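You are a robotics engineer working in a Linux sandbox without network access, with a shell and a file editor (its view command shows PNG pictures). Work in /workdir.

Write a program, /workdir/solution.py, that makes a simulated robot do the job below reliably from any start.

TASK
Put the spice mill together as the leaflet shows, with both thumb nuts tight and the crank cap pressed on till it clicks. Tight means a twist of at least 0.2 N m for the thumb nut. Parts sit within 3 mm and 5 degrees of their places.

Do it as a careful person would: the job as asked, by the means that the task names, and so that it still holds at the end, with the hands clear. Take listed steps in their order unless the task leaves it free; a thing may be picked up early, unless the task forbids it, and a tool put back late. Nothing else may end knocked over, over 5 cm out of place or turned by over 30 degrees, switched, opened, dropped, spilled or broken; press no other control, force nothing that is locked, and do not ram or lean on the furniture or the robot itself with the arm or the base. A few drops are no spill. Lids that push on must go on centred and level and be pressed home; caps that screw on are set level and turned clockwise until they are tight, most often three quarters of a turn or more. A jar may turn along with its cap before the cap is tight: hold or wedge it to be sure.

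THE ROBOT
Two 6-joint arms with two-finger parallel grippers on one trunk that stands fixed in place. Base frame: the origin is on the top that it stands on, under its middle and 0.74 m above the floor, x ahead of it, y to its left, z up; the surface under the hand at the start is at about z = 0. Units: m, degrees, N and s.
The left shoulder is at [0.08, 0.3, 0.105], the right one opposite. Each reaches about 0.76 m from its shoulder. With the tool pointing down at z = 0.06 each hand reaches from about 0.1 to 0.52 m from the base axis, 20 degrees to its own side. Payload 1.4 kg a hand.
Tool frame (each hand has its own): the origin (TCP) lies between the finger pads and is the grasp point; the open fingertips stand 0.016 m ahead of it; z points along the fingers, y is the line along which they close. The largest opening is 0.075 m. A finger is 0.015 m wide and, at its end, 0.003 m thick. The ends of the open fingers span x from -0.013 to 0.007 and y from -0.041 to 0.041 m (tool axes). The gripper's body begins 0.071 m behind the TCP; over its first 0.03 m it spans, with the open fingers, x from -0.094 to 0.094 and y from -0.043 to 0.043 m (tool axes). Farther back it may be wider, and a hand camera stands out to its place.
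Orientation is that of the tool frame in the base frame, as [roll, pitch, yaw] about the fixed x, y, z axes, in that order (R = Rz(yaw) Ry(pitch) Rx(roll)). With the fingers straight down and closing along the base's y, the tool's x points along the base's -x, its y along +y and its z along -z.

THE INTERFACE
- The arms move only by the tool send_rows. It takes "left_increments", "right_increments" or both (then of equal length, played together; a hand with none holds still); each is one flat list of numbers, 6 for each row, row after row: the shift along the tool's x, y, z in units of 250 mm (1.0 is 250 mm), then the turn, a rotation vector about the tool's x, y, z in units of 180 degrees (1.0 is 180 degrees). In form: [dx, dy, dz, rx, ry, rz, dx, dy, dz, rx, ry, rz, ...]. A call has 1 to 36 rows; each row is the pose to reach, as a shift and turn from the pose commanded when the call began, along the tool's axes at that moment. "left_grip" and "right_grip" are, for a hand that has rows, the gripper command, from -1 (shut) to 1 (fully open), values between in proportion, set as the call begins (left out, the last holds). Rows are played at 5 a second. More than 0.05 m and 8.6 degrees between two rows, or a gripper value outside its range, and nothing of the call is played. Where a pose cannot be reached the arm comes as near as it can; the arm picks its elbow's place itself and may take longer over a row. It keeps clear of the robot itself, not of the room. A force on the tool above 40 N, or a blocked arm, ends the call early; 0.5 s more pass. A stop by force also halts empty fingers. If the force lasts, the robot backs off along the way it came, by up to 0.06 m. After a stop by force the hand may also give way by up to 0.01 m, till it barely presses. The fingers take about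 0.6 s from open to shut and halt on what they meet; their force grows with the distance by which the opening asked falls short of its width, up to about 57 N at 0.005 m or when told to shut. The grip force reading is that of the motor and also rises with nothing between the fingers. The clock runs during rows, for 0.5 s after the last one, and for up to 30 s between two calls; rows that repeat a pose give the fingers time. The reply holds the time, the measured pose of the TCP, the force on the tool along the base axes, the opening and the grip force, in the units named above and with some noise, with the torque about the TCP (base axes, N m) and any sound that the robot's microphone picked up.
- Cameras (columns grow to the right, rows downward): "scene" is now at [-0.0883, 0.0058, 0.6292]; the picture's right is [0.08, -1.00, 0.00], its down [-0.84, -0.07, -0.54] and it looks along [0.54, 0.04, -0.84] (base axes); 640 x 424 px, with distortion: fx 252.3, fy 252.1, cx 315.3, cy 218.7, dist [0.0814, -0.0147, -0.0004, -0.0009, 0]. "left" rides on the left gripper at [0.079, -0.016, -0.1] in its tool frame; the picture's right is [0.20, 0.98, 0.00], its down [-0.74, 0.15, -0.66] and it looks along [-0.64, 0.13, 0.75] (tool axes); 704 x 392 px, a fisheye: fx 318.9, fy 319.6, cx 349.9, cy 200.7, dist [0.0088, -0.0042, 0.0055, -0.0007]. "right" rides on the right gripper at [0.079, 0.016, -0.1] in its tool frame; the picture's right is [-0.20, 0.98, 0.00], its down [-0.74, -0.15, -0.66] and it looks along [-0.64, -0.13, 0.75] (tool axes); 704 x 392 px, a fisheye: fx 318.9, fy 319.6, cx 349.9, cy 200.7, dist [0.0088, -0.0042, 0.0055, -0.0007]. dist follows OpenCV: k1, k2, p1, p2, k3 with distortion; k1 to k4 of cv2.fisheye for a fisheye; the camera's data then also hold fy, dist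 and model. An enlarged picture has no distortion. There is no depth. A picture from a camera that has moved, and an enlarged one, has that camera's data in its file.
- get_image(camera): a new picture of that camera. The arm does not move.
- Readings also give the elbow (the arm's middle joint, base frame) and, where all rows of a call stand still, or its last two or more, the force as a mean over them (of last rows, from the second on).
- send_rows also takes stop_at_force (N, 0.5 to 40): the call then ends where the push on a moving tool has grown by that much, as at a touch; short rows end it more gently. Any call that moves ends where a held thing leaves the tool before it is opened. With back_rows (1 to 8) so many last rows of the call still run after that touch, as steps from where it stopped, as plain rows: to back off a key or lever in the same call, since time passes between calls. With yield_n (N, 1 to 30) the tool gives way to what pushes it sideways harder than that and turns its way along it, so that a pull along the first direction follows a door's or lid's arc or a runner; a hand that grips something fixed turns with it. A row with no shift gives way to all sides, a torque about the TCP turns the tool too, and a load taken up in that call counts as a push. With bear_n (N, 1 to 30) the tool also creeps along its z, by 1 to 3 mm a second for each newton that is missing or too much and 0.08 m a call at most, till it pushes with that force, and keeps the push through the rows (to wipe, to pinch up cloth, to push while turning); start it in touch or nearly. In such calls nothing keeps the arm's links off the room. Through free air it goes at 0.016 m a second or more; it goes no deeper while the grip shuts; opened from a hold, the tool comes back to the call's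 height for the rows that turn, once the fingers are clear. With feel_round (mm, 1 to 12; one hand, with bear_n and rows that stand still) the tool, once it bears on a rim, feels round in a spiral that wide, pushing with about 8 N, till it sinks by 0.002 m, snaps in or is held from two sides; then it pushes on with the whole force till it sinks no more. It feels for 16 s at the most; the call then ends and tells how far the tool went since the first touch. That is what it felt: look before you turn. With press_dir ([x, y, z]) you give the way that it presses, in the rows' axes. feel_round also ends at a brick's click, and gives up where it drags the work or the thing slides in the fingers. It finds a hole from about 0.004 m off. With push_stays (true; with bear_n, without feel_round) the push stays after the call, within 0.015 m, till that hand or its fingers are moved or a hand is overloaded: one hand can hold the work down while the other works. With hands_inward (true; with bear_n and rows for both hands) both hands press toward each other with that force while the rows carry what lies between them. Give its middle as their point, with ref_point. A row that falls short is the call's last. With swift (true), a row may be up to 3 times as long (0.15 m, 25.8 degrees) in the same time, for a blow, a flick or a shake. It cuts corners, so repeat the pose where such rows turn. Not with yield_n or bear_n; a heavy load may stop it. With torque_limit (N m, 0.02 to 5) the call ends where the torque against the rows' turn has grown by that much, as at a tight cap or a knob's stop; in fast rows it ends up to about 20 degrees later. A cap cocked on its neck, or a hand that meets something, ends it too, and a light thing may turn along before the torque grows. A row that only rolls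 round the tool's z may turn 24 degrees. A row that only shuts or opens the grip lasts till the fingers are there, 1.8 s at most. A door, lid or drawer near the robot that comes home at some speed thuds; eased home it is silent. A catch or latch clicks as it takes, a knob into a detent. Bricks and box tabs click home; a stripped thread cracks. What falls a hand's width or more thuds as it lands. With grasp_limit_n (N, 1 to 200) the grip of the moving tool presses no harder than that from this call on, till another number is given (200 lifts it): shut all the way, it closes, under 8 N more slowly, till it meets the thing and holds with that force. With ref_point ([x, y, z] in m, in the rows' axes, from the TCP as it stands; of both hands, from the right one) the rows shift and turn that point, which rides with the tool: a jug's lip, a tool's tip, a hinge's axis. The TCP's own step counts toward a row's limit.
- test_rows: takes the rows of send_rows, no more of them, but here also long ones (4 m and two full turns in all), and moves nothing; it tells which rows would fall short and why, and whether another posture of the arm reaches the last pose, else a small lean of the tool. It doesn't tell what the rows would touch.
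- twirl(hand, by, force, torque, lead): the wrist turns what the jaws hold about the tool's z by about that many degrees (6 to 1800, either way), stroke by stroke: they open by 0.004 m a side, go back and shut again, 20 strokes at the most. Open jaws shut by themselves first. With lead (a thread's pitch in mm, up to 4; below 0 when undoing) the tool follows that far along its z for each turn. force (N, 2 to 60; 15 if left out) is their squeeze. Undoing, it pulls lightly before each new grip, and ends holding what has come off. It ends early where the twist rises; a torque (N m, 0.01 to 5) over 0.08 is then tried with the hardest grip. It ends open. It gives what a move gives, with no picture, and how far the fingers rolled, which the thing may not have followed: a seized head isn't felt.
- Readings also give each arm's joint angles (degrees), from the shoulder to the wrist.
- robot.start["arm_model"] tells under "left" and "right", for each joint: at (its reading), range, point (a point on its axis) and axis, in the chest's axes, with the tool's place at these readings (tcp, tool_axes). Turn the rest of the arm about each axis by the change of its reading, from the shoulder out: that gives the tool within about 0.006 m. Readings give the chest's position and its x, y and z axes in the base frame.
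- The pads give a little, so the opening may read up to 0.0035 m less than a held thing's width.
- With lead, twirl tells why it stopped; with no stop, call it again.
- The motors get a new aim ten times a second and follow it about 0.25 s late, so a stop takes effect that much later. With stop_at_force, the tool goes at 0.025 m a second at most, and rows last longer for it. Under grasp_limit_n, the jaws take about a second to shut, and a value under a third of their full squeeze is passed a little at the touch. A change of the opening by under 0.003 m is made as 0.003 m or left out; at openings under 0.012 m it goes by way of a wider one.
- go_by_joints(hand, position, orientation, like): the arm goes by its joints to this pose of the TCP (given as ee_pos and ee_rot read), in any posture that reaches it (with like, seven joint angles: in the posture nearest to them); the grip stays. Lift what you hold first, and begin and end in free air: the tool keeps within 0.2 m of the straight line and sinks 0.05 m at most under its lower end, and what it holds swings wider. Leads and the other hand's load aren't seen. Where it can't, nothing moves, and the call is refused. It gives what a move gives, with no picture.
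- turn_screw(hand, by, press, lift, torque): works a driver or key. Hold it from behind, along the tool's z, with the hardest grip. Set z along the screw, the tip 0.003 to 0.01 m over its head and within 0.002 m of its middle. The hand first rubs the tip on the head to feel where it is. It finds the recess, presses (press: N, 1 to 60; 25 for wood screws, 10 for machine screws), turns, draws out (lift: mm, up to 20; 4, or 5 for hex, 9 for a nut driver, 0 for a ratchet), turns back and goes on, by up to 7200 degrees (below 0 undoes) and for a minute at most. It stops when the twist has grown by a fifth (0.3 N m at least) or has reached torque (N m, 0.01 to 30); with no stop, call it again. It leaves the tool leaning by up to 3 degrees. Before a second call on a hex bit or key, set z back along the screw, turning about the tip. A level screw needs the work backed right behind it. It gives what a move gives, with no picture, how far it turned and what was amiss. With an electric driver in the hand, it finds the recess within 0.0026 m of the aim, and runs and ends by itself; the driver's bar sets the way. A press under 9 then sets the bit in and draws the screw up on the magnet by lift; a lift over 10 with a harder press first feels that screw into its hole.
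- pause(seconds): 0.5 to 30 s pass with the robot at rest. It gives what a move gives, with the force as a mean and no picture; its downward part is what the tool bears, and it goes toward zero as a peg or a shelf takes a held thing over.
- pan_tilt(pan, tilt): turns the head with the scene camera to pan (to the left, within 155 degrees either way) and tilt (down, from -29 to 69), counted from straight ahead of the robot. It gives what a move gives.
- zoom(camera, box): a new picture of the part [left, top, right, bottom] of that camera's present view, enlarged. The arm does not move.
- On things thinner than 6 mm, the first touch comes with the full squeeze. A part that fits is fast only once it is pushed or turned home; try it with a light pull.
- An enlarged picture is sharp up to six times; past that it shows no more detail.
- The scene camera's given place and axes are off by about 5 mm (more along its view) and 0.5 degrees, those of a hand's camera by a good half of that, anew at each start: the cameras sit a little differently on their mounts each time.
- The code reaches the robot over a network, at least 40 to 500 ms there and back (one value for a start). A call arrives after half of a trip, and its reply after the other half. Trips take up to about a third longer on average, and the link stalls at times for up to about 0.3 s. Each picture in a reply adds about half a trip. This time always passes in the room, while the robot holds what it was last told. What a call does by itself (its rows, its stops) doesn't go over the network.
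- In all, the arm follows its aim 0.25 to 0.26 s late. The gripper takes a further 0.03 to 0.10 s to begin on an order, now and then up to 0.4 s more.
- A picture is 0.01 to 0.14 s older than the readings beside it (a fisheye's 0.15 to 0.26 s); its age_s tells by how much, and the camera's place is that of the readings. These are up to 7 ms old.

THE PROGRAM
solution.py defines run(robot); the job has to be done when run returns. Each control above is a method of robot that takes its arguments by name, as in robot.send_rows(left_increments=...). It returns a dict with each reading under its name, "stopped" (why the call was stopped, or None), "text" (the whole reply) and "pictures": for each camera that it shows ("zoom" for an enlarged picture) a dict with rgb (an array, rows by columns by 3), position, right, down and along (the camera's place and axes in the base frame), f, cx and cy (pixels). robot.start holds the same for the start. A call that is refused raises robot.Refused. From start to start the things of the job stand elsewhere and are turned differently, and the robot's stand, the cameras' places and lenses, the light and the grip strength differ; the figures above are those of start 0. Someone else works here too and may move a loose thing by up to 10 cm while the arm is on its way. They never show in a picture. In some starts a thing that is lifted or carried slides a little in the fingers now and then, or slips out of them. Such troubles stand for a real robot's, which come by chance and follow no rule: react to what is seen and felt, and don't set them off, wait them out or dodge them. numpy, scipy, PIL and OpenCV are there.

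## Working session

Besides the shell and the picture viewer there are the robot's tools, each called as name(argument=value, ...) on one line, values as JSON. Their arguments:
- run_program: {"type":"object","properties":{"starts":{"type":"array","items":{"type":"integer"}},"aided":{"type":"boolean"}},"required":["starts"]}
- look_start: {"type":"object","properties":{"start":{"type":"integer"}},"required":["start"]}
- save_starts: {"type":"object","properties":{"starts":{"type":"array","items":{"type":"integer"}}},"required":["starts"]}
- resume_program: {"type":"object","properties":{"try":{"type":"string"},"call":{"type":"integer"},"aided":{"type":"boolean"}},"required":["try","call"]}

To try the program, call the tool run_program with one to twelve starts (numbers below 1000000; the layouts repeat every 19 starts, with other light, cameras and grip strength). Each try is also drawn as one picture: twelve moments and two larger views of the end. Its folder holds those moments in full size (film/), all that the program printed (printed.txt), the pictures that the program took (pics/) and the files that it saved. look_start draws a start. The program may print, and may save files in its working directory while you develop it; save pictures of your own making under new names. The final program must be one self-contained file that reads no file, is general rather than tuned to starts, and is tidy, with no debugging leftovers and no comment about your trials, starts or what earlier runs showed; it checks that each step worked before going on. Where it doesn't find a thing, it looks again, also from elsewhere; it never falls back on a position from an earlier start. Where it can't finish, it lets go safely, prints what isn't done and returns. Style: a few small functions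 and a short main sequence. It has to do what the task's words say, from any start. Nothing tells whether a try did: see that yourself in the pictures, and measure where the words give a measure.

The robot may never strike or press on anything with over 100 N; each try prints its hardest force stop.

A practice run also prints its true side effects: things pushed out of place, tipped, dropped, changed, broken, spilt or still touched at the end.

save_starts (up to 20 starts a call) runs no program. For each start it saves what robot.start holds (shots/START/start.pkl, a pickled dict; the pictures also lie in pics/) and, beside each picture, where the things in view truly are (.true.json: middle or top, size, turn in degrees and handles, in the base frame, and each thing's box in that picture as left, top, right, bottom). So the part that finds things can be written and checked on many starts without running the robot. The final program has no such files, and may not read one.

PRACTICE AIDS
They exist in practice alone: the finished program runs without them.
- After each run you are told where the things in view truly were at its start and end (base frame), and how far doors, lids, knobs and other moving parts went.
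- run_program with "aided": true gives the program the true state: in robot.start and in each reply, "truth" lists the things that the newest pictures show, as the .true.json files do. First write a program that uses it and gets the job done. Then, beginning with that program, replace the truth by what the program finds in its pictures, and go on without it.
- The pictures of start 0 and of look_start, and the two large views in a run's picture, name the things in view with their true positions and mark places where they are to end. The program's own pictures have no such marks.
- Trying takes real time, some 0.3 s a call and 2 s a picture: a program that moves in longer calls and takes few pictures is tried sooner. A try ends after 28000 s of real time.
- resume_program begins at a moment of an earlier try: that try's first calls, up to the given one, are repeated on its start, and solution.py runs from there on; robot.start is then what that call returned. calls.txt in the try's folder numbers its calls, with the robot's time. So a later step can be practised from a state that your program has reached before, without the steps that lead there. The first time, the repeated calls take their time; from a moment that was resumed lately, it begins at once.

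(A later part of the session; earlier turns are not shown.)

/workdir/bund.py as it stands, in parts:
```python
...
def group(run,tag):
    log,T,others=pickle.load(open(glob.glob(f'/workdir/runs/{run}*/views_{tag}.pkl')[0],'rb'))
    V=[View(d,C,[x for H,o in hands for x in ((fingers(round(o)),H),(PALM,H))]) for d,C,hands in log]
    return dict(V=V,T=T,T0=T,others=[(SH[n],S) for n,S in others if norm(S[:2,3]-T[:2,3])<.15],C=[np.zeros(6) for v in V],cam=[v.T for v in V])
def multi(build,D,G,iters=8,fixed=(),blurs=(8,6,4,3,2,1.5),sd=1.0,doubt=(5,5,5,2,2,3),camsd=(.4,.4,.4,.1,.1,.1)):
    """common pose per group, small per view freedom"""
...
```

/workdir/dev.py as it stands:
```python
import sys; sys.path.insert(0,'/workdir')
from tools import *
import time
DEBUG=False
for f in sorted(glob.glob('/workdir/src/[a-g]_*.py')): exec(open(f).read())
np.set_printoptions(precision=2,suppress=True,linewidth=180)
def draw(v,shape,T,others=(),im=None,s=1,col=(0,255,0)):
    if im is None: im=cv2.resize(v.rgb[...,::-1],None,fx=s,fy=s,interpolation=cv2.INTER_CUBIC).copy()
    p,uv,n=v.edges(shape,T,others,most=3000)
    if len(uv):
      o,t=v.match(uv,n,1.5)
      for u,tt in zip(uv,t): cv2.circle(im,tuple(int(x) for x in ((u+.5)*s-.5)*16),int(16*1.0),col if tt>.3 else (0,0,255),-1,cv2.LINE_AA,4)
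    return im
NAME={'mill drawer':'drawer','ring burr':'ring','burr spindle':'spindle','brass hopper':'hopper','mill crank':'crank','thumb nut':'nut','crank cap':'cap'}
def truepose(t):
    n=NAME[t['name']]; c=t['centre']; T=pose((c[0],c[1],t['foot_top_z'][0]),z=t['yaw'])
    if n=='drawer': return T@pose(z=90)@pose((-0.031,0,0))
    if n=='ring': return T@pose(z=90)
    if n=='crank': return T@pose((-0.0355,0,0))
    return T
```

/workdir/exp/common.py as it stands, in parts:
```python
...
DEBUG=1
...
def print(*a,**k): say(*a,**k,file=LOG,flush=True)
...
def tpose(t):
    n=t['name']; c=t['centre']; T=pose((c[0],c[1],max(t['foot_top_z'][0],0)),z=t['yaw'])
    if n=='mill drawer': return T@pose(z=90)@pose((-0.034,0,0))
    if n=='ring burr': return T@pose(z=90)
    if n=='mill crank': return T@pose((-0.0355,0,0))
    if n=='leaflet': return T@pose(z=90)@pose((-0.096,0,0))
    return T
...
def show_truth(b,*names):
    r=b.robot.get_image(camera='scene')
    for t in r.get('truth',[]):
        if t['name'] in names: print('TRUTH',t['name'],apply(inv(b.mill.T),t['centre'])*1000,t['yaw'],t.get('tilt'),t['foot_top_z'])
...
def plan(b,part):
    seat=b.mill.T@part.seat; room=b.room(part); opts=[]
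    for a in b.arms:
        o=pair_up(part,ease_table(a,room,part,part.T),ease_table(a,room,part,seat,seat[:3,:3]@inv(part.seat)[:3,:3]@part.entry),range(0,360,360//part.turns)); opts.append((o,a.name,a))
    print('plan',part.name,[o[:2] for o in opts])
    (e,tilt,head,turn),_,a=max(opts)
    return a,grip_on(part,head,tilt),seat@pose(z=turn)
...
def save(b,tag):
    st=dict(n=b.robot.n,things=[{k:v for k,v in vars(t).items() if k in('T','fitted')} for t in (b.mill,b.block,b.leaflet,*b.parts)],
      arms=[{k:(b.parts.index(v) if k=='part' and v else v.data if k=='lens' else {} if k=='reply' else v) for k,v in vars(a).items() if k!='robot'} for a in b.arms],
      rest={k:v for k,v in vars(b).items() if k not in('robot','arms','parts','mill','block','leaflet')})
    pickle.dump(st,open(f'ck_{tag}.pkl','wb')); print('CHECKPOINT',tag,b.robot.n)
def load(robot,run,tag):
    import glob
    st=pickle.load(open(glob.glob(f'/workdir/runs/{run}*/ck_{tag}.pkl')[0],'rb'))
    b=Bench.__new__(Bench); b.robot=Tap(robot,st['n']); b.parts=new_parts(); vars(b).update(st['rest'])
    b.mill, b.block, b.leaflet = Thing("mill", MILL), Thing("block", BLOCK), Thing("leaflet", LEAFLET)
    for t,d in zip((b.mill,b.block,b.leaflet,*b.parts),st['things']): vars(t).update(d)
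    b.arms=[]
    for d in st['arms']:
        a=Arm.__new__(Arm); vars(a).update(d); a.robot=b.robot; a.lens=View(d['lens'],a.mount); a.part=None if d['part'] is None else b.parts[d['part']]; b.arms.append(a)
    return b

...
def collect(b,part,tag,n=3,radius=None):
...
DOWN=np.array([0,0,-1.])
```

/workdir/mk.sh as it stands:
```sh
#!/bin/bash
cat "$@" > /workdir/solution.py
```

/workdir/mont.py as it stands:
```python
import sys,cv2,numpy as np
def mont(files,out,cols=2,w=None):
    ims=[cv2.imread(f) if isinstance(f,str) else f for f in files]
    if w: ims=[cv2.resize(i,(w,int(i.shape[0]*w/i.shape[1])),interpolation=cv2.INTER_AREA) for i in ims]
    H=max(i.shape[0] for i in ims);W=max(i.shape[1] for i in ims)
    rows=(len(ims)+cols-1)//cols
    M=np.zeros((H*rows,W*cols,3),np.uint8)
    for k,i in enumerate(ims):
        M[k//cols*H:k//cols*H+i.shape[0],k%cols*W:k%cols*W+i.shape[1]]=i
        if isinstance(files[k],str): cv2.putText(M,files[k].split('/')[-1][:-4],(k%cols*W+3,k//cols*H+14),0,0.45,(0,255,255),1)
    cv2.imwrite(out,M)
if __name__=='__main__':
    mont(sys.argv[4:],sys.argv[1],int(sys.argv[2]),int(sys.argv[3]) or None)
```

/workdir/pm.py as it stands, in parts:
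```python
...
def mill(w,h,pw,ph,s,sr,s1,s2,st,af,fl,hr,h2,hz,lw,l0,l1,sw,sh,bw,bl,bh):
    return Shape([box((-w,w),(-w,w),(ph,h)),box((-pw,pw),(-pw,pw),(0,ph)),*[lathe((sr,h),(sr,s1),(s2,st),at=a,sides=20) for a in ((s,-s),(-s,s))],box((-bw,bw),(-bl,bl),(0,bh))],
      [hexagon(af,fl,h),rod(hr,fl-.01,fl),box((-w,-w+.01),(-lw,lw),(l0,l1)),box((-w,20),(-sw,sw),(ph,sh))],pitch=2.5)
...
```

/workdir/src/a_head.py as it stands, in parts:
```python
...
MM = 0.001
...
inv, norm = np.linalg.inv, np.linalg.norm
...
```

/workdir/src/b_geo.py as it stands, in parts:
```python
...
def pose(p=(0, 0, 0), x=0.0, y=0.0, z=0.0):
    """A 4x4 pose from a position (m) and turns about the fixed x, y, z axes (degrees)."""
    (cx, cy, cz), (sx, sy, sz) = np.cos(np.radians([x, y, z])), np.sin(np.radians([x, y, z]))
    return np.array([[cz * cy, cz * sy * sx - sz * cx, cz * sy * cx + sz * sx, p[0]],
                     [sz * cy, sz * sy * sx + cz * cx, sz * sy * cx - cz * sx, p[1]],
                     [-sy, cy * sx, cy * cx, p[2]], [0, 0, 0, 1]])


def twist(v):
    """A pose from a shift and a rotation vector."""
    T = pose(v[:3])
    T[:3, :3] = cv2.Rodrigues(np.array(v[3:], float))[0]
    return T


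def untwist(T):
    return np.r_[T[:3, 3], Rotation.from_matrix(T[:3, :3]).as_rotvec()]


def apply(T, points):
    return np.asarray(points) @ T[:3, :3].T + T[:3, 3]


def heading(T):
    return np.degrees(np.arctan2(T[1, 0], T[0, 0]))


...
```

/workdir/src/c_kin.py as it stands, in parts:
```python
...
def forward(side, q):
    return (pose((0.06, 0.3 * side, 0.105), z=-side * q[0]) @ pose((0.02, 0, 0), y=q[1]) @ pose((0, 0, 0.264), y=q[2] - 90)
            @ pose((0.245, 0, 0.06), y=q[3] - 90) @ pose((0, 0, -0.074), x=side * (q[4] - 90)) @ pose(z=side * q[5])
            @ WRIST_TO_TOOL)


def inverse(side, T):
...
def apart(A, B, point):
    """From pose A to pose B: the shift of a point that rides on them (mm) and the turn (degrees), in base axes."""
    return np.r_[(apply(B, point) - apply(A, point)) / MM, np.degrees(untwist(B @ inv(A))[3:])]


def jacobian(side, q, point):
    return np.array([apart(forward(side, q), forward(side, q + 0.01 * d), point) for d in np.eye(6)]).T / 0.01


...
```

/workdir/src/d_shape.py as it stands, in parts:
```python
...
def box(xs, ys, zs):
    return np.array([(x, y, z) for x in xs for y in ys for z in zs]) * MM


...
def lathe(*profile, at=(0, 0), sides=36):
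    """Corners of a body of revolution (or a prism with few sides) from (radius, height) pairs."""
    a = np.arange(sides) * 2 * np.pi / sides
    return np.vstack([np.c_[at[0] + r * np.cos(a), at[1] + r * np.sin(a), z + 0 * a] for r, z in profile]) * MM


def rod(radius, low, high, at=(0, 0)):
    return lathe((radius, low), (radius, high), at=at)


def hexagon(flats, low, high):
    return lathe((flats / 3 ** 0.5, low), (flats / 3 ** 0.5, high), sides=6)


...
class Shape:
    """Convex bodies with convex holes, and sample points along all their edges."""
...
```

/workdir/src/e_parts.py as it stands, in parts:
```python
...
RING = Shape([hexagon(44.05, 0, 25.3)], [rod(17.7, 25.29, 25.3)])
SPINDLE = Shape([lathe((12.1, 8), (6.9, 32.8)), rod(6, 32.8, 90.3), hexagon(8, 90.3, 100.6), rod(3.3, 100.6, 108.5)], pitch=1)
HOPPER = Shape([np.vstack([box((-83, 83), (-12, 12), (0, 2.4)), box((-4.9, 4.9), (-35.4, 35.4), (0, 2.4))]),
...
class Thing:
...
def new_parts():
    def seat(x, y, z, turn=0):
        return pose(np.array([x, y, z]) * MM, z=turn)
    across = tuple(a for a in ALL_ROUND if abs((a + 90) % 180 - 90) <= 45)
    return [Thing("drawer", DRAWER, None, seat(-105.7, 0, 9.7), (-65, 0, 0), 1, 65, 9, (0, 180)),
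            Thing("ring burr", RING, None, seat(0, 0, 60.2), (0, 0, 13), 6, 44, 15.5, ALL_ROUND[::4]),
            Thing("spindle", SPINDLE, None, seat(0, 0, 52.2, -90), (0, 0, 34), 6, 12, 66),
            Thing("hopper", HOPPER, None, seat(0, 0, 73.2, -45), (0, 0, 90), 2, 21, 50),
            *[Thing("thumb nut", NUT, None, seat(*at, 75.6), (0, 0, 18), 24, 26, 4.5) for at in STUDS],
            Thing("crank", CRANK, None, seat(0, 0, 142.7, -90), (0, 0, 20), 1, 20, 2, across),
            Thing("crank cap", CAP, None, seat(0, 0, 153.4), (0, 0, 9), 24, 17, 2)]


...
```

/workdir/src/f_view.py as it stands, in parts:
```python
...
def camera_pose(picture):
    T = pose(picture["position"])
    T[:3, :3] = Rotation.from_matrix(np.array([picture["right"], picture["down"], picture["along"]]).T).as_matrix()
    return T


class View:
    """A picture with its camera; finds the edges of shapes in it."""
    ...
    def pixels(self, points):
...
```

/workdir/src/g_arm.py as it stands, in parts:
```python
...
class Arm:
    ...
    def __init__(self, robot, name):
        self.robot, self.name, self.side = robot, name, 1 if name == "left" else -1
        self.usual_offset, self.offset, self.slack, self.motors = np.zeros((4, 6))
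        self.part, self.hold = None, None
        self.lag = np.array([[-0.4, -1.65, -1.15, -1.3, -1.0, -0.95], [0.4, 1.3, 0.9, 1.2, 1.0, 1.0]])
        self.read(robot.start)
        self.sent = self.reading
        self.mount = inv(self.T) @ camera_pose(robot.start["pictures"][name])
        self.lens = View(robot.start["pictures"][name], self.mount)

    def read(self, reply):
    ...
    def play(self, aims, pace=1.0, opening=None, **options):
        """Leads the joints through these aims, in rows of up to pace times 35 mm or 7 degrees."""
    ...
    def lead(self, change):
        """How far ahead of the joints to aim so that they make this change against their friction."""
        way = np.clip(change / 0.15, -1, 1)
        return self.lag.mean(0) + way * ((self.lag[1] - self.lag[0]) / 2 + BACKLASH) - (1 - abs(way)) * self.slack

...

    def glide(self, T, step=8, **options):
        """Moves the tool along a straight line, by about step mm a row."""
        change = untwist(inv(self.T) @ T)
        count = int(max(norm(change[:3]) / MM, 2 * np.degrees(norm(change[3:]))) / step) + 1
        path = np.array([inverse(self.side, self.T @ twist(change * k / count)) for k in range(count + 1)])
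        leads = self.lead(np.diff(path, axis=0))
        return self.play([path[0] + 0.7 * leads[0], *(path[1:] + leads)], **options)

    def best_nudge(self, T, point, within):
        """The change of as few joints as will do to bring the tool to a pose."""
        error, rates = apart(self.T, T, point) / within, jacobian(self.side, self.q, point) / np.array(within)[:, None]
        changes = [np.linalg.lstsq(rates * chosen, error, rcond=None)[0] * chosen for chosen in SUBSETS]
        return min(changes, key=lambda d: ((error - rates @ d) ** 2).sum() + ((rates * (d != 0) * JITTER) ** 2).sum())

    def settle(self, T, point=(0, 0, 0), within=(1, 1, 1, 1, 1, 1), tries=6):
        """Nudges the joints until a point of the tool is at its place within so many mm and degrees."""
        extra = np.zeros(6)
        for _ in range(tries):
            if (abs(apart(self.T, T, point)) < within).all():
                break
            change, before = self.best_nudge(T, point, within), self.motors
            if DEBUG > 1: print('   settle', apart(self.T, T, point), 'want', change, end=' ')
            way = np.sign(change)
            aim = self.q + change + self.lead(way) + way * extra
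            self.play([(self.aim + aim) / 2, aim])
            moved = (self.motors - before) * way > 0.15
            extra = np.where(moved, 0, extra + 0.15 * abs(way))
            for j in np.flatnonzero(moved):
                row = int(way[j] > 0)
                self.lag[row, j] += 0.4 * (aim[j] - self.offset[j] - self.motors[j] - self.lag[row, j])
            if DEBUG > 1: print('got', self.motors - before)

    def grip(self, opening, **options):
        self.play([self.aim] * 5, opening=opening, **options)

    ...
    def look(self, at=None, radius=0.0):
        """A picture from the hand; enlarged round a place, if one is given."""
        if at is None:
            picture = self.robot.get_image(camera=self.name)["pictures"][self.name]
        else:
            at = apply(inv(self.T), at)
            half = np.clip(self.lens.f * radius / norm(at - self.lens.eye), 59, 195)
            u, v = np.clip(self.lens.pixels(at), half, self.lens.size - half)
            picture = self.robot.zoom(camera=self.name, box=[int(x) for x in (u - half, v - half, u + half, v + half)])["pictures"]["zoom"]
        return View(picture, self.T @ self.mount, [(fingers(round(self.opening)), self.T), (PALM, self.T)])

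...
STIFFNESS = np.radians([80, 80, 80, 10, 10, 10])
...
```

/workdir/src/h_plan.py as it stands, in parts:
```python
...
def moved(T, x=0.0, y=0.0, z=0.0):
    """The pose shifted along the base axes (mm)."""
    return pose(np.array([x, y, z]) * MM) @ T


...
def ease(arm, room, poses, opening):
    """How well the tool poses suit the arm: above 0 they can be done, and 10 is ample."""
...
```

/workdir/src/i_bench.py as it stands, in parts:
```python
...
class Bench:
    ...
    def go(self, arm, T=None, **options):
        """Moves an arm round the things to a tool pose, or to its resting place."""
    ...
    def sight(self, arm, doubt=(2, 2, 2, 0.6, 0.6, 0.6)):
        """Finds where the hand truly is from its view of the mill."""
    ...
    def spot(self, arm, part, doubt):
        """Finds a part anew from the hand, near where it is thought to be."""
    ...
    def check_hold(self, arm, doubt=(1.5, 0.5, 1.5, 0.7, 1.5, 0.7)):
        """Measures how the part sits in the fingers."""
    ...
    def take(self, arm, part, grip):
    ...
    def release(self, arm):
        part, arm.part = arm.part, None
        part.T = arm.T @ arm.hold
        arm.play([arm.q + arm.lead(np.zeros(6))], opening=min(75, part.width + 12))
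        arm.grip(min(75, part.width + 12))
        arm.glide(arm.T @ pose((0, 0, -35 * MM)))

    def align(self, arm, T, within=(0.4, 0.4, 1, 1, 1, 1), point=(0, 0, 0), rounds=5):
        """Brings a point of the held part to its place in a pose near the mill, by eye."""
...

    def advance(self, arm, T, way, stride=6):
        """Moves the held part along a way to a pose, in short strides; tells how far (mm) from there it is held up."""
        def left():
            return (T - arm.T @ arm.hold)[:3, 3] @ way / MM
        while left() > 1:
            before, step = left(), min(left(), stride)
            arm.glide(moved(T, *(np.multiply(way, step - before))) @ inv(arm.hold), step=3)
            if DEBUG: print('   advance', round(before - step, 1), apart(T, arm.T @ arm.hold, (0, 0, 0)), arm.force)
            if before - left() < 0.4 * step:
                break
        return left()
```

View /workdir/tmp/a.png

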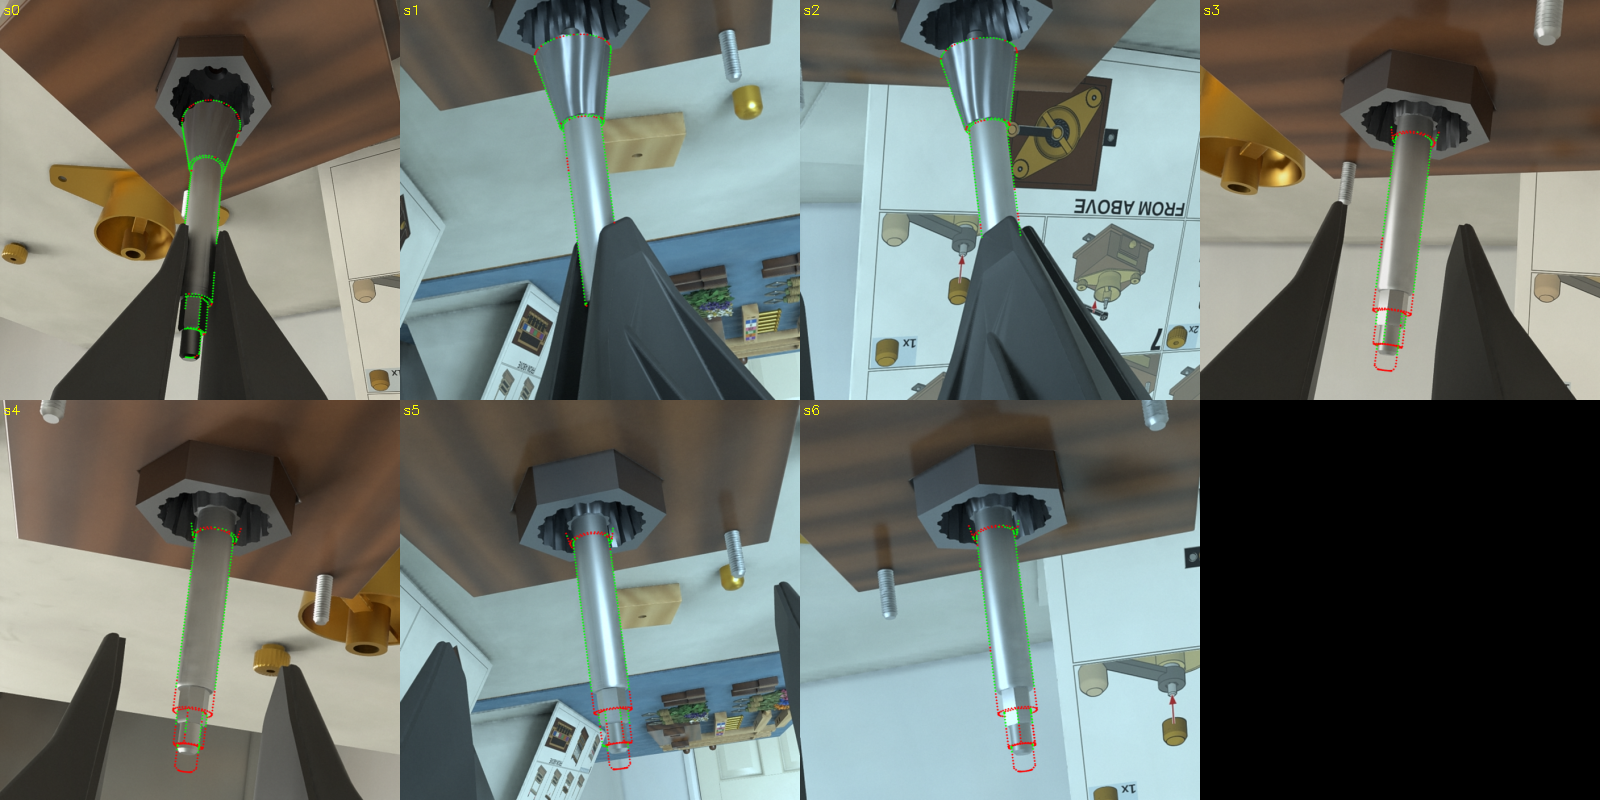

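```bash
cd /workdir && cat > tmp/b3.py <<'E'
import sys; sys.path.insert(0,'/workdir')
from bund import *
def spindle(cr,c0,ct,ctr,sr,sh,af,hh,tr,th,t2): return Shape([lathe((cr,c0),(ctr,ct)),rod(sr,ct,sh),hexagon(af,sh,hh),lathe((tr,hh),(tr,th-1),(t2,th))],pitch=1)
D=dict(cr=12.4,c0=8,ct=32.1,ctr=7,sr=6,sh=90.1,af=8,hh=100.8,tr=3.3,th=109,t2=2.5)
G=[group('025','spindle'),group('025','spindle2')]
for g in G: g['T0']=g['T']=g['T']@pose(z=28)
G[1]['T0']=G[1]['T']=pose((0,0,-.006))@G[1]['T']
sh=multi(spindle,D,G,12,fixed=('c0',),doubt=(5,5,5,2,2,10)); 
g=G[1]; fs=[]
for k,(v,c) in enumerate(zip(g['V'],g['C'])):
    u=v.pixels(apply(g['T'],(0,0,.098))).astype(int); im=draw(v,sh,g['T']@twist(c),s=3); cv2.imwrite(f'tmp/s{k}.png',im[max(0,3*u[1]-300):3*u[1]+300,3*u[0]-200:3*u[0]+200]); fs.append(f'tmp/s{k}.png')
os.system('rm -f tmp/a.png; python3 mont.py tmp/a.png 4 400 '+' '.join(fs))
E
python3 tmp/b3.py
```

```text
q [0.78 0.78 0.79 0.76 0.78 0.75 0.77] {'cr': 12.41, 'c0': 8, 'ct': 31.8, 'ctr': 7.21, 'sr': 6.03, 'sh': 89.94, 'af': 8.05, 'hh': 100.84, 'tr': 3.28, 'th': 108.85, 't2': 3.27}
 group shift [ 0.87 -0.55 -2.09  1.06  1.48 -2.44] z 87.9
    single view depth bias 0.16  q 0.78 [ 0.08  0.33  0.18 -0.01 -0.08  0.  ]
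    single view depth bias -0.72  q 0.78 [ 0.1   0.27 -0.13  0.06  0.03 -0.  ]
    single view depth bias -1.41  q 0.80 [-0.18 -0.59 -0.06 -0.06  0.05  0.  ]
 group shift [ 0.69  0.68  0.14  0.03  0.32 -1.01] z 51.9
    single view depth bias 0.14  q 0.76 [-0.01  0.1   0.27 -0.03  0.04  0.  ]
    single view depth bias 1.18  q 0.78 [ 0.02  0.1  -0.22 -0.11 -0.09  0.01]
    single view depth bias -0.12  q 0.75 [ 0.08 -0.16  0.11  0.13  0.06  0.01]
    single view depth bias 0.27  q 0.78 [-0.1  -0.05 -0.15  0.01 -0.02 -0.01]
```

View /workdir/tmp/a.png

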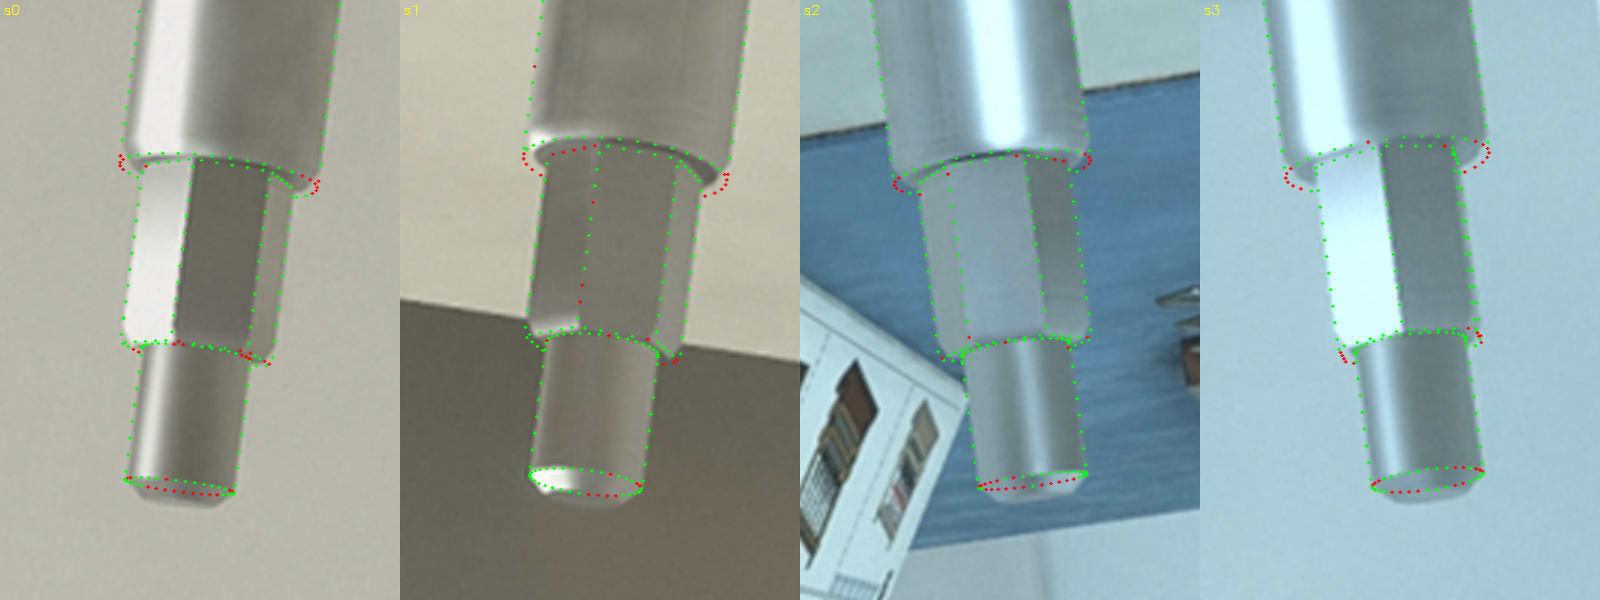

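```bash
cd /workdir && python3 - <<'E'
s=open('src/e_parts.py').read()
a=s.index("SPINDLE = "); b=s.index("NUT = ")
s=s[:a]+'''SPINDLE = Shape([lathe((12.4, 8), (7.2, 31.8)), rod(6, 31.8, 90), hexagon(8, 90, 100.8),
                 lathe((3.3, 100.8), (3.3, 109), (2.3, 110))], pitch=1)
HOPPER = Shape([np.vstack([box((-83, 83), (-11.9, 11.9), (0, 2.9)), box((-5, 5), (-35.4, 35.4), (0, 2.9))]),
                lathe((29.9, 2.9), (33.9, 48.1)), rod(10.55, 47.6, 63.1)],
               [rod(3.9, 0, 2.9, (72.1, 0)), rod(3.9, 0, 2.9, (-72.1, 0)), rod(6.2, 63.09, 63.1)], pitch=2)
'''+s[b:]
s=s.replace('0, 52.2, -90','0, 52, -90').replace('75.6), (0, 0, 18)','76.1), (0, 0, 18)').replace('142.7','142.3')
open('src/e_parts.py','w').write(s)
s=open('exp/common.py').read()
s=s.replace("if n=='ring burr': return","if n in('ring burr','burr spindle'): return")
open('exp/common.py','w').write(s)
s=open('src/g_arm.py').read()
s=s.replace('''    def grip(self''','''    def press(self, force, point, shake=0.0):
        """Pushes a point of the tool with a force (N), shaking the joints loose by so many degrees if asked."""
        torques = np.degrees(jacobian(self.side, self.q, point)[:3].T * MM) @ force
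        aim = self.q + self.lag.mean(0) + torques / STIFFNESS
        swing = np.sign(shake) * (self.lag[1] - self.lag[0]) / 2 + shake * np.array([0.3, 0, 0, 1, 1, 2])
        shakes = [aim + swing * np.cos(phase + np.array([0, 0, 0, 1.6, 0, 0.8])) * (1, 0, 0, 1, 1, 1) for phase in np.arange(16) * np.pi / 4]
        return self.play([(self.aim + aim) / 2, aim, *(shakes if shake else [aim] * 2), aim])

    def grip(self''')
open('src/g_arm.py','w').write(s)
s=open('src/i_bench.py').read()
a=s.index("    def advance(")
s=s[:a]+'''    def advance(self, arm, T, way, stride=6):
        """Moves the held part along a way to a pose, in short strides; tells how far (mm) from there it is held up."""
        def left():
            return (T - arm.T @ arm.hold)[:3, 3] @ way / MM
        stalls = 0
        while left() > 1.2 and stalls < 3:
            before, step = left(), min(left(), stride)
            arm.glide(moved(T, *(way * (step - before))) @ inv(arm.hold), step=3)
            if DEBUG: print('   advance', round(before - step, 1), apart(T, arm.T @ arm.hold, (0, 0, 0)), arm.force)
            if before - left() < 0.5 * step and left() > 1.2:
                arm.press(way * (4 + 2 * stalls), arm.hold[:3, 3], shake=0.5)
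                if DEBUG: print('   shake', apart(T, arm.T @ arm.hold, (0, 0, 0)), arm.force)
                T = pose((arm.T @ arm.hold - T)[:3, 3] + way * left() * MM) @ T
                stalls += 1 if before - left() > 1.5 else 2
        return left()
'''
open('src/i_bench.py','w').write(s)
E
cat > exp/e9.py <<'E'
def run(robot):
    b=load(robot,'025','hopper_up'); a=b.arms[1]; part=b.parts[3]; seat=b.mill.T@part.seat@pose(z=180); b.parts[2].T=b.mill.T@b.parts[2].seat
    b.go(a,moved(seat,z=100)@inv(a.hold)); b.sight(a); a.glide(moved(seat,z=62)@inv(a.hold))
    b.align(a,moved(seat,z=58),(.5,.5,2,.7,.7,1),(0,0,.04))
    print(b.advance(a,moved(seat,z=23),DOWN,8)); b.check_hold(a); b.sight(a); print(apart(seat,a.T@a.hold,(0,0,0)))
    print(b.advance(a,moved(seat,z=-1),DOWN)); b.check_hold(a); b.sight(a); print(apart(seat,a.T@a.hold,(0,0,0)))
    b.release(a); b.go(a); show_truth(b,'burr spindle','brass hopper'); save(b,'hopper')
    part.T=seat; collect(b,part,'hopper2',2)
    part=b.parts[4]; a,grip,seat=plan(b,part); b.take(a,part,grip); save(b,'nut_up')
    b.go(a,moved(seat,z=35)@inv(a.hold)); b.align(a,moved(seat,z=22),(.4,.4,1,.7,.7,20)); save(b,'nut_over')
    collect(b,part,'nut',3)
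E
./mk.sh src/[a-i]_*.py exp/common.py exp/e9.py
```

```text
(no output)
```

resume_program(try="025_start3", call=257, aided=true)

```text
start 3: the program ran to its end; ended at 635 s after 114 calls; force stops 0; side effects: mill nut1 is still touched; picture: runs/026_start3/film.png
truly, at the start (base frame, m): mill drawer middle [0.306, 0.155, 0.02], turned -95.0 degrees; ring burr middle [0.147, 0.193, 0.013], turned -107.0 degrees; burr spindle middle [0.334, 0.295, 0.063], turned -103.0 degrees; brass hopper middle [0.427, -0.169, 0.032], turned 39.0 degrees; mill crank middle [0.198, -0.121, 0.016], turned -44.0 degrees; thumb nut middle [0.211, 0.078, 0.009], turned 63.0 degrees; thumb nut middle [0.42, -0.364, 0.009], turned -179.0 degrees; crank cap middle [0.255, 0.261, 0.009], turned 131.0 degrees; spindle block middle [0.334, 0.295, 0.008], turned -103.0 degrees; leaflet middle [0.578, 0.182, 0.133], turned -97.0 degrees
truly, at the end (base frame, m): mill drawer middle [0.29, -0.019, 0.029], turned -90.0 degrees; ring burr middle [0.325, -0.02, 0.073], turned -150.0 degrees; burr spindle middle [0.325, -0.02, 0.107], turned -152.0 degrees; brass hopper middle [0.326, -0.021, 0.106], turned 135.0 degrees; mill crank middle [0.198, -0.121, 0.016], turned -44.0 degrees; thumb nut middle [0.376, -0.07, 0.106], turned 11.0 degrees; thumb nut middle [0.42, -0.364, 0.009], turned -179.0 degrees; crank cap middle [0.255, 0.261, 0.009], turned 131.0 degrees; leaflet middle [0.578, 0.182, 0.133], turned -97.0 degrees; spindle block middle [0.332, 0.295, 0.008], turned -103.0 degrees
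```

```bash
cd /workdir && R=$(ls -d runs/* | tail -1); echo $R; grep -v "sight\|hold hop" $R/log.txt; rm -f tmp/a.png; python3 mont.py tmp/a.png 4 400 $(ls $R/d*.jpg | tail -8)
```

```text
runs/026_start3
  align [-0.72  2.21  3.42  1.48 -1.11  0.37]
  align [ 0.69  1.93 -0.66  0.9  -1.   -0.36]
  align [ 0.17  0.76 -0.64  0.57 -0.87  0.06]
  align [ 0.64  0.47 -0.46  0.41 -1.07  0.67]
  align [ 0.42  0.45 -0.36  0.62 -0.94 -0.61]
   advance 26.9 [-2.98 -2.89 24.34 -0.66  1.02 -0.13] [5.5 3.5 0.8]
   advance 16.3 [-2.74 -2.9  13.33 -0.72  0.96 -0.17] [3.5 3.  1. ]
   advance 5.3 [-1.89 -2.11  1.72 -0.72  0.96 -0.21] [4.3 3.2 1.4]
   advance 0.0 [-3.32 -2.99 -3.3  -0.52  0.6  -0.08] [4.6 3.  0.3]
-3.2997702241175513
[-2.54 -2.72 20.99 -0.45  0.5  -0.04]
   advance 16.0 [-1.6  -0.8  21.02 -0.05  0.05  0.05] [3.5 2.  6.6]
   shake [-1.76 -1.49 20.6  -0.14  0.09 -0.02] [ 1.  -0.2  1.4]
   advance 14.6 [ 0.35  0.88 20.7   0.6  -0.44  0.05] [3.3 2.  4.1]
   shake [-0.39  0.4  19.52  0.47 -0.14  0.3 ] [-0.9 -0.7  5.5]
19.517463042569197
[-1.68 -1.07 18.56  1.43 -0.28  0.73]
TRUTH burr spindle [ -7.3    1.06 107.  ] -152.0 0 [0.052, 0.162]
TRUTH brass hopper [ -6.31   0.05 106.  ] 135.0 0 [0.074, 0.137]
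CHECKPOINT hopper 317
plan thumb nut [((np.float64(0.7768910097873565), 24, 240, 90), 'left'), ((np.float64(11.45119116511302), 8, 45, 15), 'right')]
  spot thumb nut 0.73 [ 3.87  3.35  5.97  0.72  0.05 -1.71] #24
  spot thumb nut 0.70 [-1.81  1.4   0.43  0.3  -0.05 -0.01] #25
  hold thumb nut 24.9 0.75 [-0.38  0.12  0.43 -0.08  0.09  0.02] #26
CHECKPOINT nut_up 343
  hold thumb nut 24.9 0.76 [-0.15 -0.03  0.19  0.21 -0.18 -0.06] #27
  align [ -0.8   -3.91 -10.51   0.83   0.62  -0.01]
  hold thumb nut 24.9 0.74 [ 0.03  0.   -0.07 -0.14 -0.01  0.02] #29
  align [ 0.26 -0.68  0.57  0.28 -0.49  5.4 ]
  hold thumb nut 24.9 0.75 [-0.04 -0.02  0.06  0.04 -0.05 -0.06] #31
  align [ 0.15 -0.1  -0.02  0.07  0.18  6.58]
CHECKPOINT nut_over 359
```

View /workdir/tmp/a.png

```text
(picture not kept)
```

```bash
cd /workdir; R=runs/026_start3; cat $R/lag.txt | head -44 | python3 -c "
import sys,numpy as np
np.set_printoptions(precision=2,suppress=True,linewidth=200,floatmode='fixed',sign=' ')
for l in sys.stdin:
    w=l.split(); x=np.array(w[3:],float); print(w[0][:4].ljust(4),x[6:12]-x[:6],x[12:18]-x[6:12],x[18:])"; grep sight $R/log.txt | head -9
```

```text
go   [ 22.30  -4.50 -27.00  14.70 -21.90 -72.40] [-0.14 -0.18  0.88 -1.46 -0.62 -0.45] [-0.70 -0.60 -0.50]
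glid [ -1.10  -4.60  15.40 -10.50  -1.30  -0.80] [-0.34 -2.37  0.60 -2.31 -0.91 -0.95] [ 4.30  4.10  0.60]
sett [ 0.10  0.00  0.00 -0.60 -0.30 -0.20] [-0.07 -2.28 -0.14 -1.11 -1.27 -0.95] [ 1.00  1.90 -1.30]
sett [ 0.00 -0.20  0.00  0.10 -0.40  0.00] [ 0.03 -2.39 -0.07 -0.11 -0.98  0.03] [ 2.60  1.70 -0.60]
sett [ 0.10 -0.40  0.00  0.00  0.20 -0.10] [-0.06 -2.03 -0.15  0.01 -0.21 -1.19] [ 2.10  1.50 -0.90]
sett [ 0.10  0.10  0.00  0.00  0.00 -0.20] [-0.10 -0.45 -0.04 -0.08 -0.06 -1.07] [ 0.20  0.90 -1.60]
sett [-0.10 -0.10  0.10 -0.10  0.00  0.60] [ 0.05 -2.07 -0.25  0.11 -0.05  0.96] [ 3.30  2.60  0.50]
sett [-0.10  0.00 -0.10  0.10  0.00 -0.60] [ 0.02 -0.39 -0.07 -0.03 -0.10 -0.68] [-0.50 -0.40 -1.90]
sett [ 0.00  0.00  0.00 -0.10  0.00  1.00] [-0.01 -0.20 -0.29 -1.43  0.00  1.08] [ 1.30  0.60 -0.30]
sett [ 0.00  0.10  0.00  0.00  0.00  0.10] [-0.01 -0.47 -0.02 -1.81 -0.04 -0.01] [-0.20  0.30 -1.10]
sett [ 0.00  0.00  0.00  0.00  0.00  0.00] [-0.02 -0.45 -0.04 -1.94  0.00  0.08] [-0.50  0.50 -1.20]
sett [ 0.10 -0.10  0.10 -0.60  0.00  0.10] [-0.12 -0.36 -0.10 -1.52  0.00 -0.02] [ 1.70  1.40  0.80]
sett [ 0.00  0.00 -0.10  0.40  0.10 -0.10] [-0.06 -0.26 -0.16  1.09 -0.17  0.13] [ 0.20  0.10 -0.90]
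sett [ 0.00  0.10  0.00  0.00 -0.10 -0.50] [-0.02 -0.37 -0.10 -0.10 -0.04 -0.95] [-1.10 -0.70 -1.70]
sett [ 0.00 -0.10  0.10  0.00  0.00  0.50] [-0.06 -0.25 -0.21 -0.10 -0.03  0.96] [ 1.40  0.30 -0.70]
sett [ 0.10  0.00  0.00  0.00  0.10 -0.50] [-0.05 -0.29 -0.13 -0.15 -0.07 -1.13] [ 0.70  0.00 -0.80]
sett [-0.10  0.10  0.00 -0.10 -0.10  0.10] [ 0.05 -0.40 -0.13 -1.48  0.01 -0.09] [-0.60 -0.20 -1.30]
sett [-0.20  0.00  0.00  0.10  0.00  0.10] [ 0.14 -0.33 -0.21 -0.12 -0.09  1.03] [ 1.00  2.10 -0.30]
sett [ 0.10  0.00  0.00 -0.10  0.00 -0.70] [-0.08 -0.40 -0.15 -1.61 -0.03 -0.91] [-0.10 -0.10 -2.10]
sett [-0.10  0.00  0.00  0.10  0.00  0.80] [ 0.04 -0.33 -0.24 -0.09 -0.01  1.17] [-0.80  0.70 -1.90]
sett [ 0.10  0.00  0.00 -0.10  0.00 -0.50] [-0.06 -0.40 -0.15 -1.46  0.05 -0.98] [-1.00  0.00 -1.20]
sett [ 0.00  0.00  0.00  0.10  0.00  0.60] [-0.04 -0.34 -0.23 -0.10 -0.06  0.79] [ 1.50  0.90 -0.30]
sett [ 0.10  0.00  0.00 -0.10  0.00 -0.50] [-0.11 -0.42 -0.09 -1.66 -0.07 -1.16] [-1.10 -0.30 -1.70]
sett [ 0.00  0.00 -0.10  0.10  0.00 -0.40] [-0.02 -0.36 -0.08 -0.13 -0.05 -0.75] [-1.70 -1.10 -4.30]
sett [ 0.00  0.00  0.00  0.00  0.00  0.40] [ 0.03 -0.28 -0.20 -1.73  0.02  1.03] [-1.40 -2.60 -2.70]
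sett [ 0.00  0.00  0.00  0.00 -0.40 -0.70] [-0.06 -0.32 -0.15 -0.09 -1.13 -0.82] [-0.30 -0.20 -1.90]
sett [ 0.10  0.00  0.00  0.00  0.10  0.30] [-0.13 -0.28 -0.22  0.05 -0.13  1.01] [-0.70 -1.00 -2.10]
sett [ 0.00  0.00  0.00  0.00  0.00  0.20] [-0.04 -0.40  0.03 -0.18 -0.02  0.89] [-0.10 -0.80 -2.20]
sett [ 0.00  0.00  0.10  0.00  0.00 -0.20] [-0.05 -0.30 -0.23 -0.04 -0.05 -1.05] [-0.10 -0.40 -1.30]
sett [-0.10  0.00 -0.10  0.00  0.00 -0.10] [ 0.09 -0.30 -0.10 -0.06  0.03 -1.01] [-1.00 -0.60 -1.30]
sett [ 0.00  0.00  0.00  0.00  0.00 -0.50] [-0.02 -0.33 -0.04 -0.09 -0.05 -0.84] [-0.70 -0.90 -2.40]
sett [-0.10  0.00  0.10  0.00  0.00  0.50] [ 0.05 -0.31 -0.19 -0.05 -0.08  1.03] [ 1.40  1.60 -0.30]
glid [ 0.20 -1.30  4.10 -2.70  0.50  0.80] [ 0.24 -2.38  1.14 -2.37  1.25  0.84] [ 5.50  3.50  0.80]
glid [ 0.00 -0.50  3.30 -2.80  0.10  0.00] [ 0.31 -2.49  1.05 -2.18  0.71 -0.35] [ 3.50  3.00  1.00]
glid [ 0.10 -0.30  3.10 -2.80  0.00  0.00] [ 0.17 -2.68  1.11 -2.04  0.45 -0.44] [ 4.30  3.20  1.40]
glid [ 0.10 -1.00  2.40 -1.80  0.20 -0.20] [ 0.33 -1.88  0.18 -1.51  0.85 -1.09] [ 4.60  3.00  0.30]
glid [ 0.10 -0.30  0.70 -1.00  0.00  0.10] [-0.02 -0.73  1.94 -2.56  0.00 -0.18] [ 3.50  2.00  6.60]
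pres [-0.10  0.00  0.10  0.00 -0.30 -0.20] [-0.04  0.66  0.74  1.33  0.06  0.20] [ 1.00 -0.20  1.40]
glid [ 0.00 -1.10  1.50 -1.30 -0.20  0.10] [-0.06 -0.96  1.34 -1.70  0.01 -0.09] [ 3.30  2.00  4.10]
pres [-0.20  0.20  0.00  0.00 -0.10 -0.20] [ 0.10  1.67  1.59  2.97  0.24  0.28] [-0.90 -0.70  5.50]
rele [-0.20  0.30  0.50  0.90 -0.20  0.00] [ 0.09 -0.59 -0.72 -0.85  0.07 -0.09] [-0.30 -0.70 -2.20]
grip [ 0.00  0.00 -0.10  0.00  0.00  0.00] [ 0.09 -0.59 -0.62 -0.85  0.07 -0.09] [-1.70 -0.60 -2.60]
glid [-0.10 -2.70 -4.80  6.60 -0.10 -0.20] [-0.01 -1.17 -1.57  1.66 -0.06  0.07] [ 0.10  0.40 -1.60]
go   [-40.50 -35.40  -6.90  -6.10   1.70   1.10] [ 0.13 -0.22 -0.61 -1.29  0.46 -0.23] [-1.00  0.10 -2.70]
  sight 0.77 [-3.4   3.28 -1.41  0.01 -0.22  0.38] #1
  sight 0.81 [-0.13  4.18 -1.46  0.02 -0.59  0.  ] #3
  sight 0.79 [-1.28  2.23 -1.52 -0.48 -0.34  0.1 ] #5
  sight 0.79 [-1.63  2.34 -1.4  -0.5  -0.4   0.09] #7
  sight 0.80 [-1.51  2.29 -1.58 -0.35 -0.18 -0.38] #9
  sight 0.78 [-1.52  2.63 -1.65 -0.38 -0.29 -0.01] #11
  sight 0.83 [-0.9   2.74 -0.48 -0.35 -0.47  0.05] #13
  sight 0.84 [-0.51  1.74 -0.45  0.06 -0.11 -0.15] #15
  sight 0.76 [-1.09 -0.37  0.7   0.1  -0.63  0.01] #16
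```

```bash
cd /workdir && python3 - <<'E'
s=open('src/g_arm.py').read()
a=s.index("    def glide("); b=s.index("    def best_nudge(")
s=s[:a]+'''    def adapt(self, before, way):
        """Learns by how much the joints that have just moved stay behind their aims."""
        for j in np.flatnonzero((self.motors - before) * way > 0.15):
            row = int(way[j] > 0)
            self.lag[row, j] += 0.4 * (self.aim[j] - self.offset[j] - self.motors[j] - self.lag[row, j])

    def follow(self, poses, **options):
        """Moves the tool through these poses, one a row."""
        path, before = np.array([inverse(self.side, T) for T in (self.T, *poses)]), self.motors
        leads = self.lead(np.diff(path, axis=0))
        done = self.play([path[0] + 0.7 * leads[0], *(path[1:] + leads), *[path[-1] + leads[-1]] * 2], **options)
        if done and norm(self.T[:3, 3] - poses[-1][:3, 3]) < min(5 * MM, 0.4 * norm((poses[-1] - forward(self.side, path[0]))[:3, 3])):
            self.adapt(before, np.sign(path[-1] - path[-2]) * (abs(path[-1] - path[-2]) > 0.15))
        return done

    def glide(self, T, step=8, **options):
        """Moves the tool along a straight line, by about step mm a row."""
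        change = untwist(inv(self.T) @ T)
        count = int(max(norm(change[:3]) / MM, 2 * np.degrees(norm(change[3:]))) / step) + 1
        return self.follow([self.T @ twist(change * (k + 1) / count) for k in range(count)], **options)

'''+s[b:]
a=s.index("            self.play([(self.aim + aim) / 2, aim])\n"); b=s.index("            if DEBUG > 1: print('got'")
s=s[:a]+'''            self.play([(self.aim + aim) / 2, aim, aim])
            extra = np.where((self.motors - before) * way > 0.15, 0, extra + 0.15 * abs(way))
            self.adapt(before, way)
'''+s[b:]
s=s.replace('''        self.mount = inv(self.T) @ camera_pose(robot.start["pictures"][name])''','''        self.mount = self.given_mount = inv(self.reading) @ camera_pose(robot.start["pictures"][name])''')
s=s.replace('''np.clip(self.lens.pixels(at), half, self.lens.size - half)''','''np.clip(self.lens.pixels(at), half + np.array([90, 0]), self.lens.size - half - (90, 0))''')
s=s.replace('''        return View(picture, self.T @ self.mount,''','''        if DEBUG: self.crept = apart(self.reading, camera_pose(picture) @ inv(self.given_mount), (0, 0, 0))
        self.reading = camera_pose(picture) @ inv(self.given_mount)
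        return View(picture, self.T @ self.mount,''')
open('src/g_arm.py','w').write(s)
s=open('exp/common.py').read()
s=s.replace("b.arms.append(a)","b.arms.append(a); a.given_mount=getattr(a,'given_mount',None) if hasattr(a,'given_mount') else GM(a,robot)")
s+='''
def GM(a,robot):
    d=pickle.load(open('/workdir/shots/3/start.pkl','rb'))
    return inv(pose(d[a.name+'_ee_pos'],*d[a.name+'_ee_rot']))@camera_pose(d['pictures'][a.name])
'''
open('exp/common.py','w').write(s)
E
cat > exp/e10.py <<'E'
def run(robot):
    b=load(robot,'026','nut_over'); a=b.arms[1]; part=b.parts[4]; seat=b.mill.T@part.seat; seat=seat@pose(z=heading(inv(seat)@a.T@a.hold))
    for k in range(2): b.sight(a); print('crept',a.crept)
    room=b.room(part)
    print([(t,round(ease(a,room,[seat@pose(z=t)@inv(a.hold),moved(seat,z=18)@pose(z=t)@inv(a.hold)],35),1)) for t in range(-180,180,15)])
    b.align(a,moved(seat,z=20),(.4,.4,1,.7,.7,20))
    a.grip(0,grasp_limit_n=15); print(b.robot.last['text'])
    print(b.advance(a,moved(seat,z=8),DOWN,4)); b.check_hold(a); b.sight(a); print(apart(seat,a.T@a.hold,(0,0,0))); show_truth(b,'thumb nut'); save(b,'nut_on')
    z=(a.T@a.hold-seat)[2,3]/MM
    a.follow([moved(seat,z=z-3)@pose(z=-t)@inv(a.hold) for t in range(0,61,6)],torque_limit=.3); print(b.robot.last['text'],apart(seat,a.T@a.hold,(0,0,0)))
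    for k in range(8):
        a.grip(36); a.follow([moved(seat,z=z)@pose(z=t)@inv(a.hold) for t in range(-60,46,6)]); 
        part.T=moved(seat,z=z); a.part=None; b.spot(a,part,(1.5,1.5,1.5,1,1,.1)); print(k,'nut',apart(seat,part.T,(0,0,0))[:5],'hand',apart(seat,a.T@a.hold,(0,0,0))[:5])
        a.grip(0); a.follow([moved(seat,z=z-2)@pose(z=-t)@inv(a.hold) for t in range(-45,61,6)],torque_limit=.3); r=b.robot.last; print('   ',r['right_wrist_torque'],r['right_grasp_force'],a.opening,a.aim-a.q,apart(seat,a.T@a.hold,(0,0,0)))
    a.grip(36); show_truth(b,'thumb nut'); save(b,'nut_run')
E
./mk.sh src/[a-i]_*.py exp/common.py exp/e10.py
```

```text
(no output)
```

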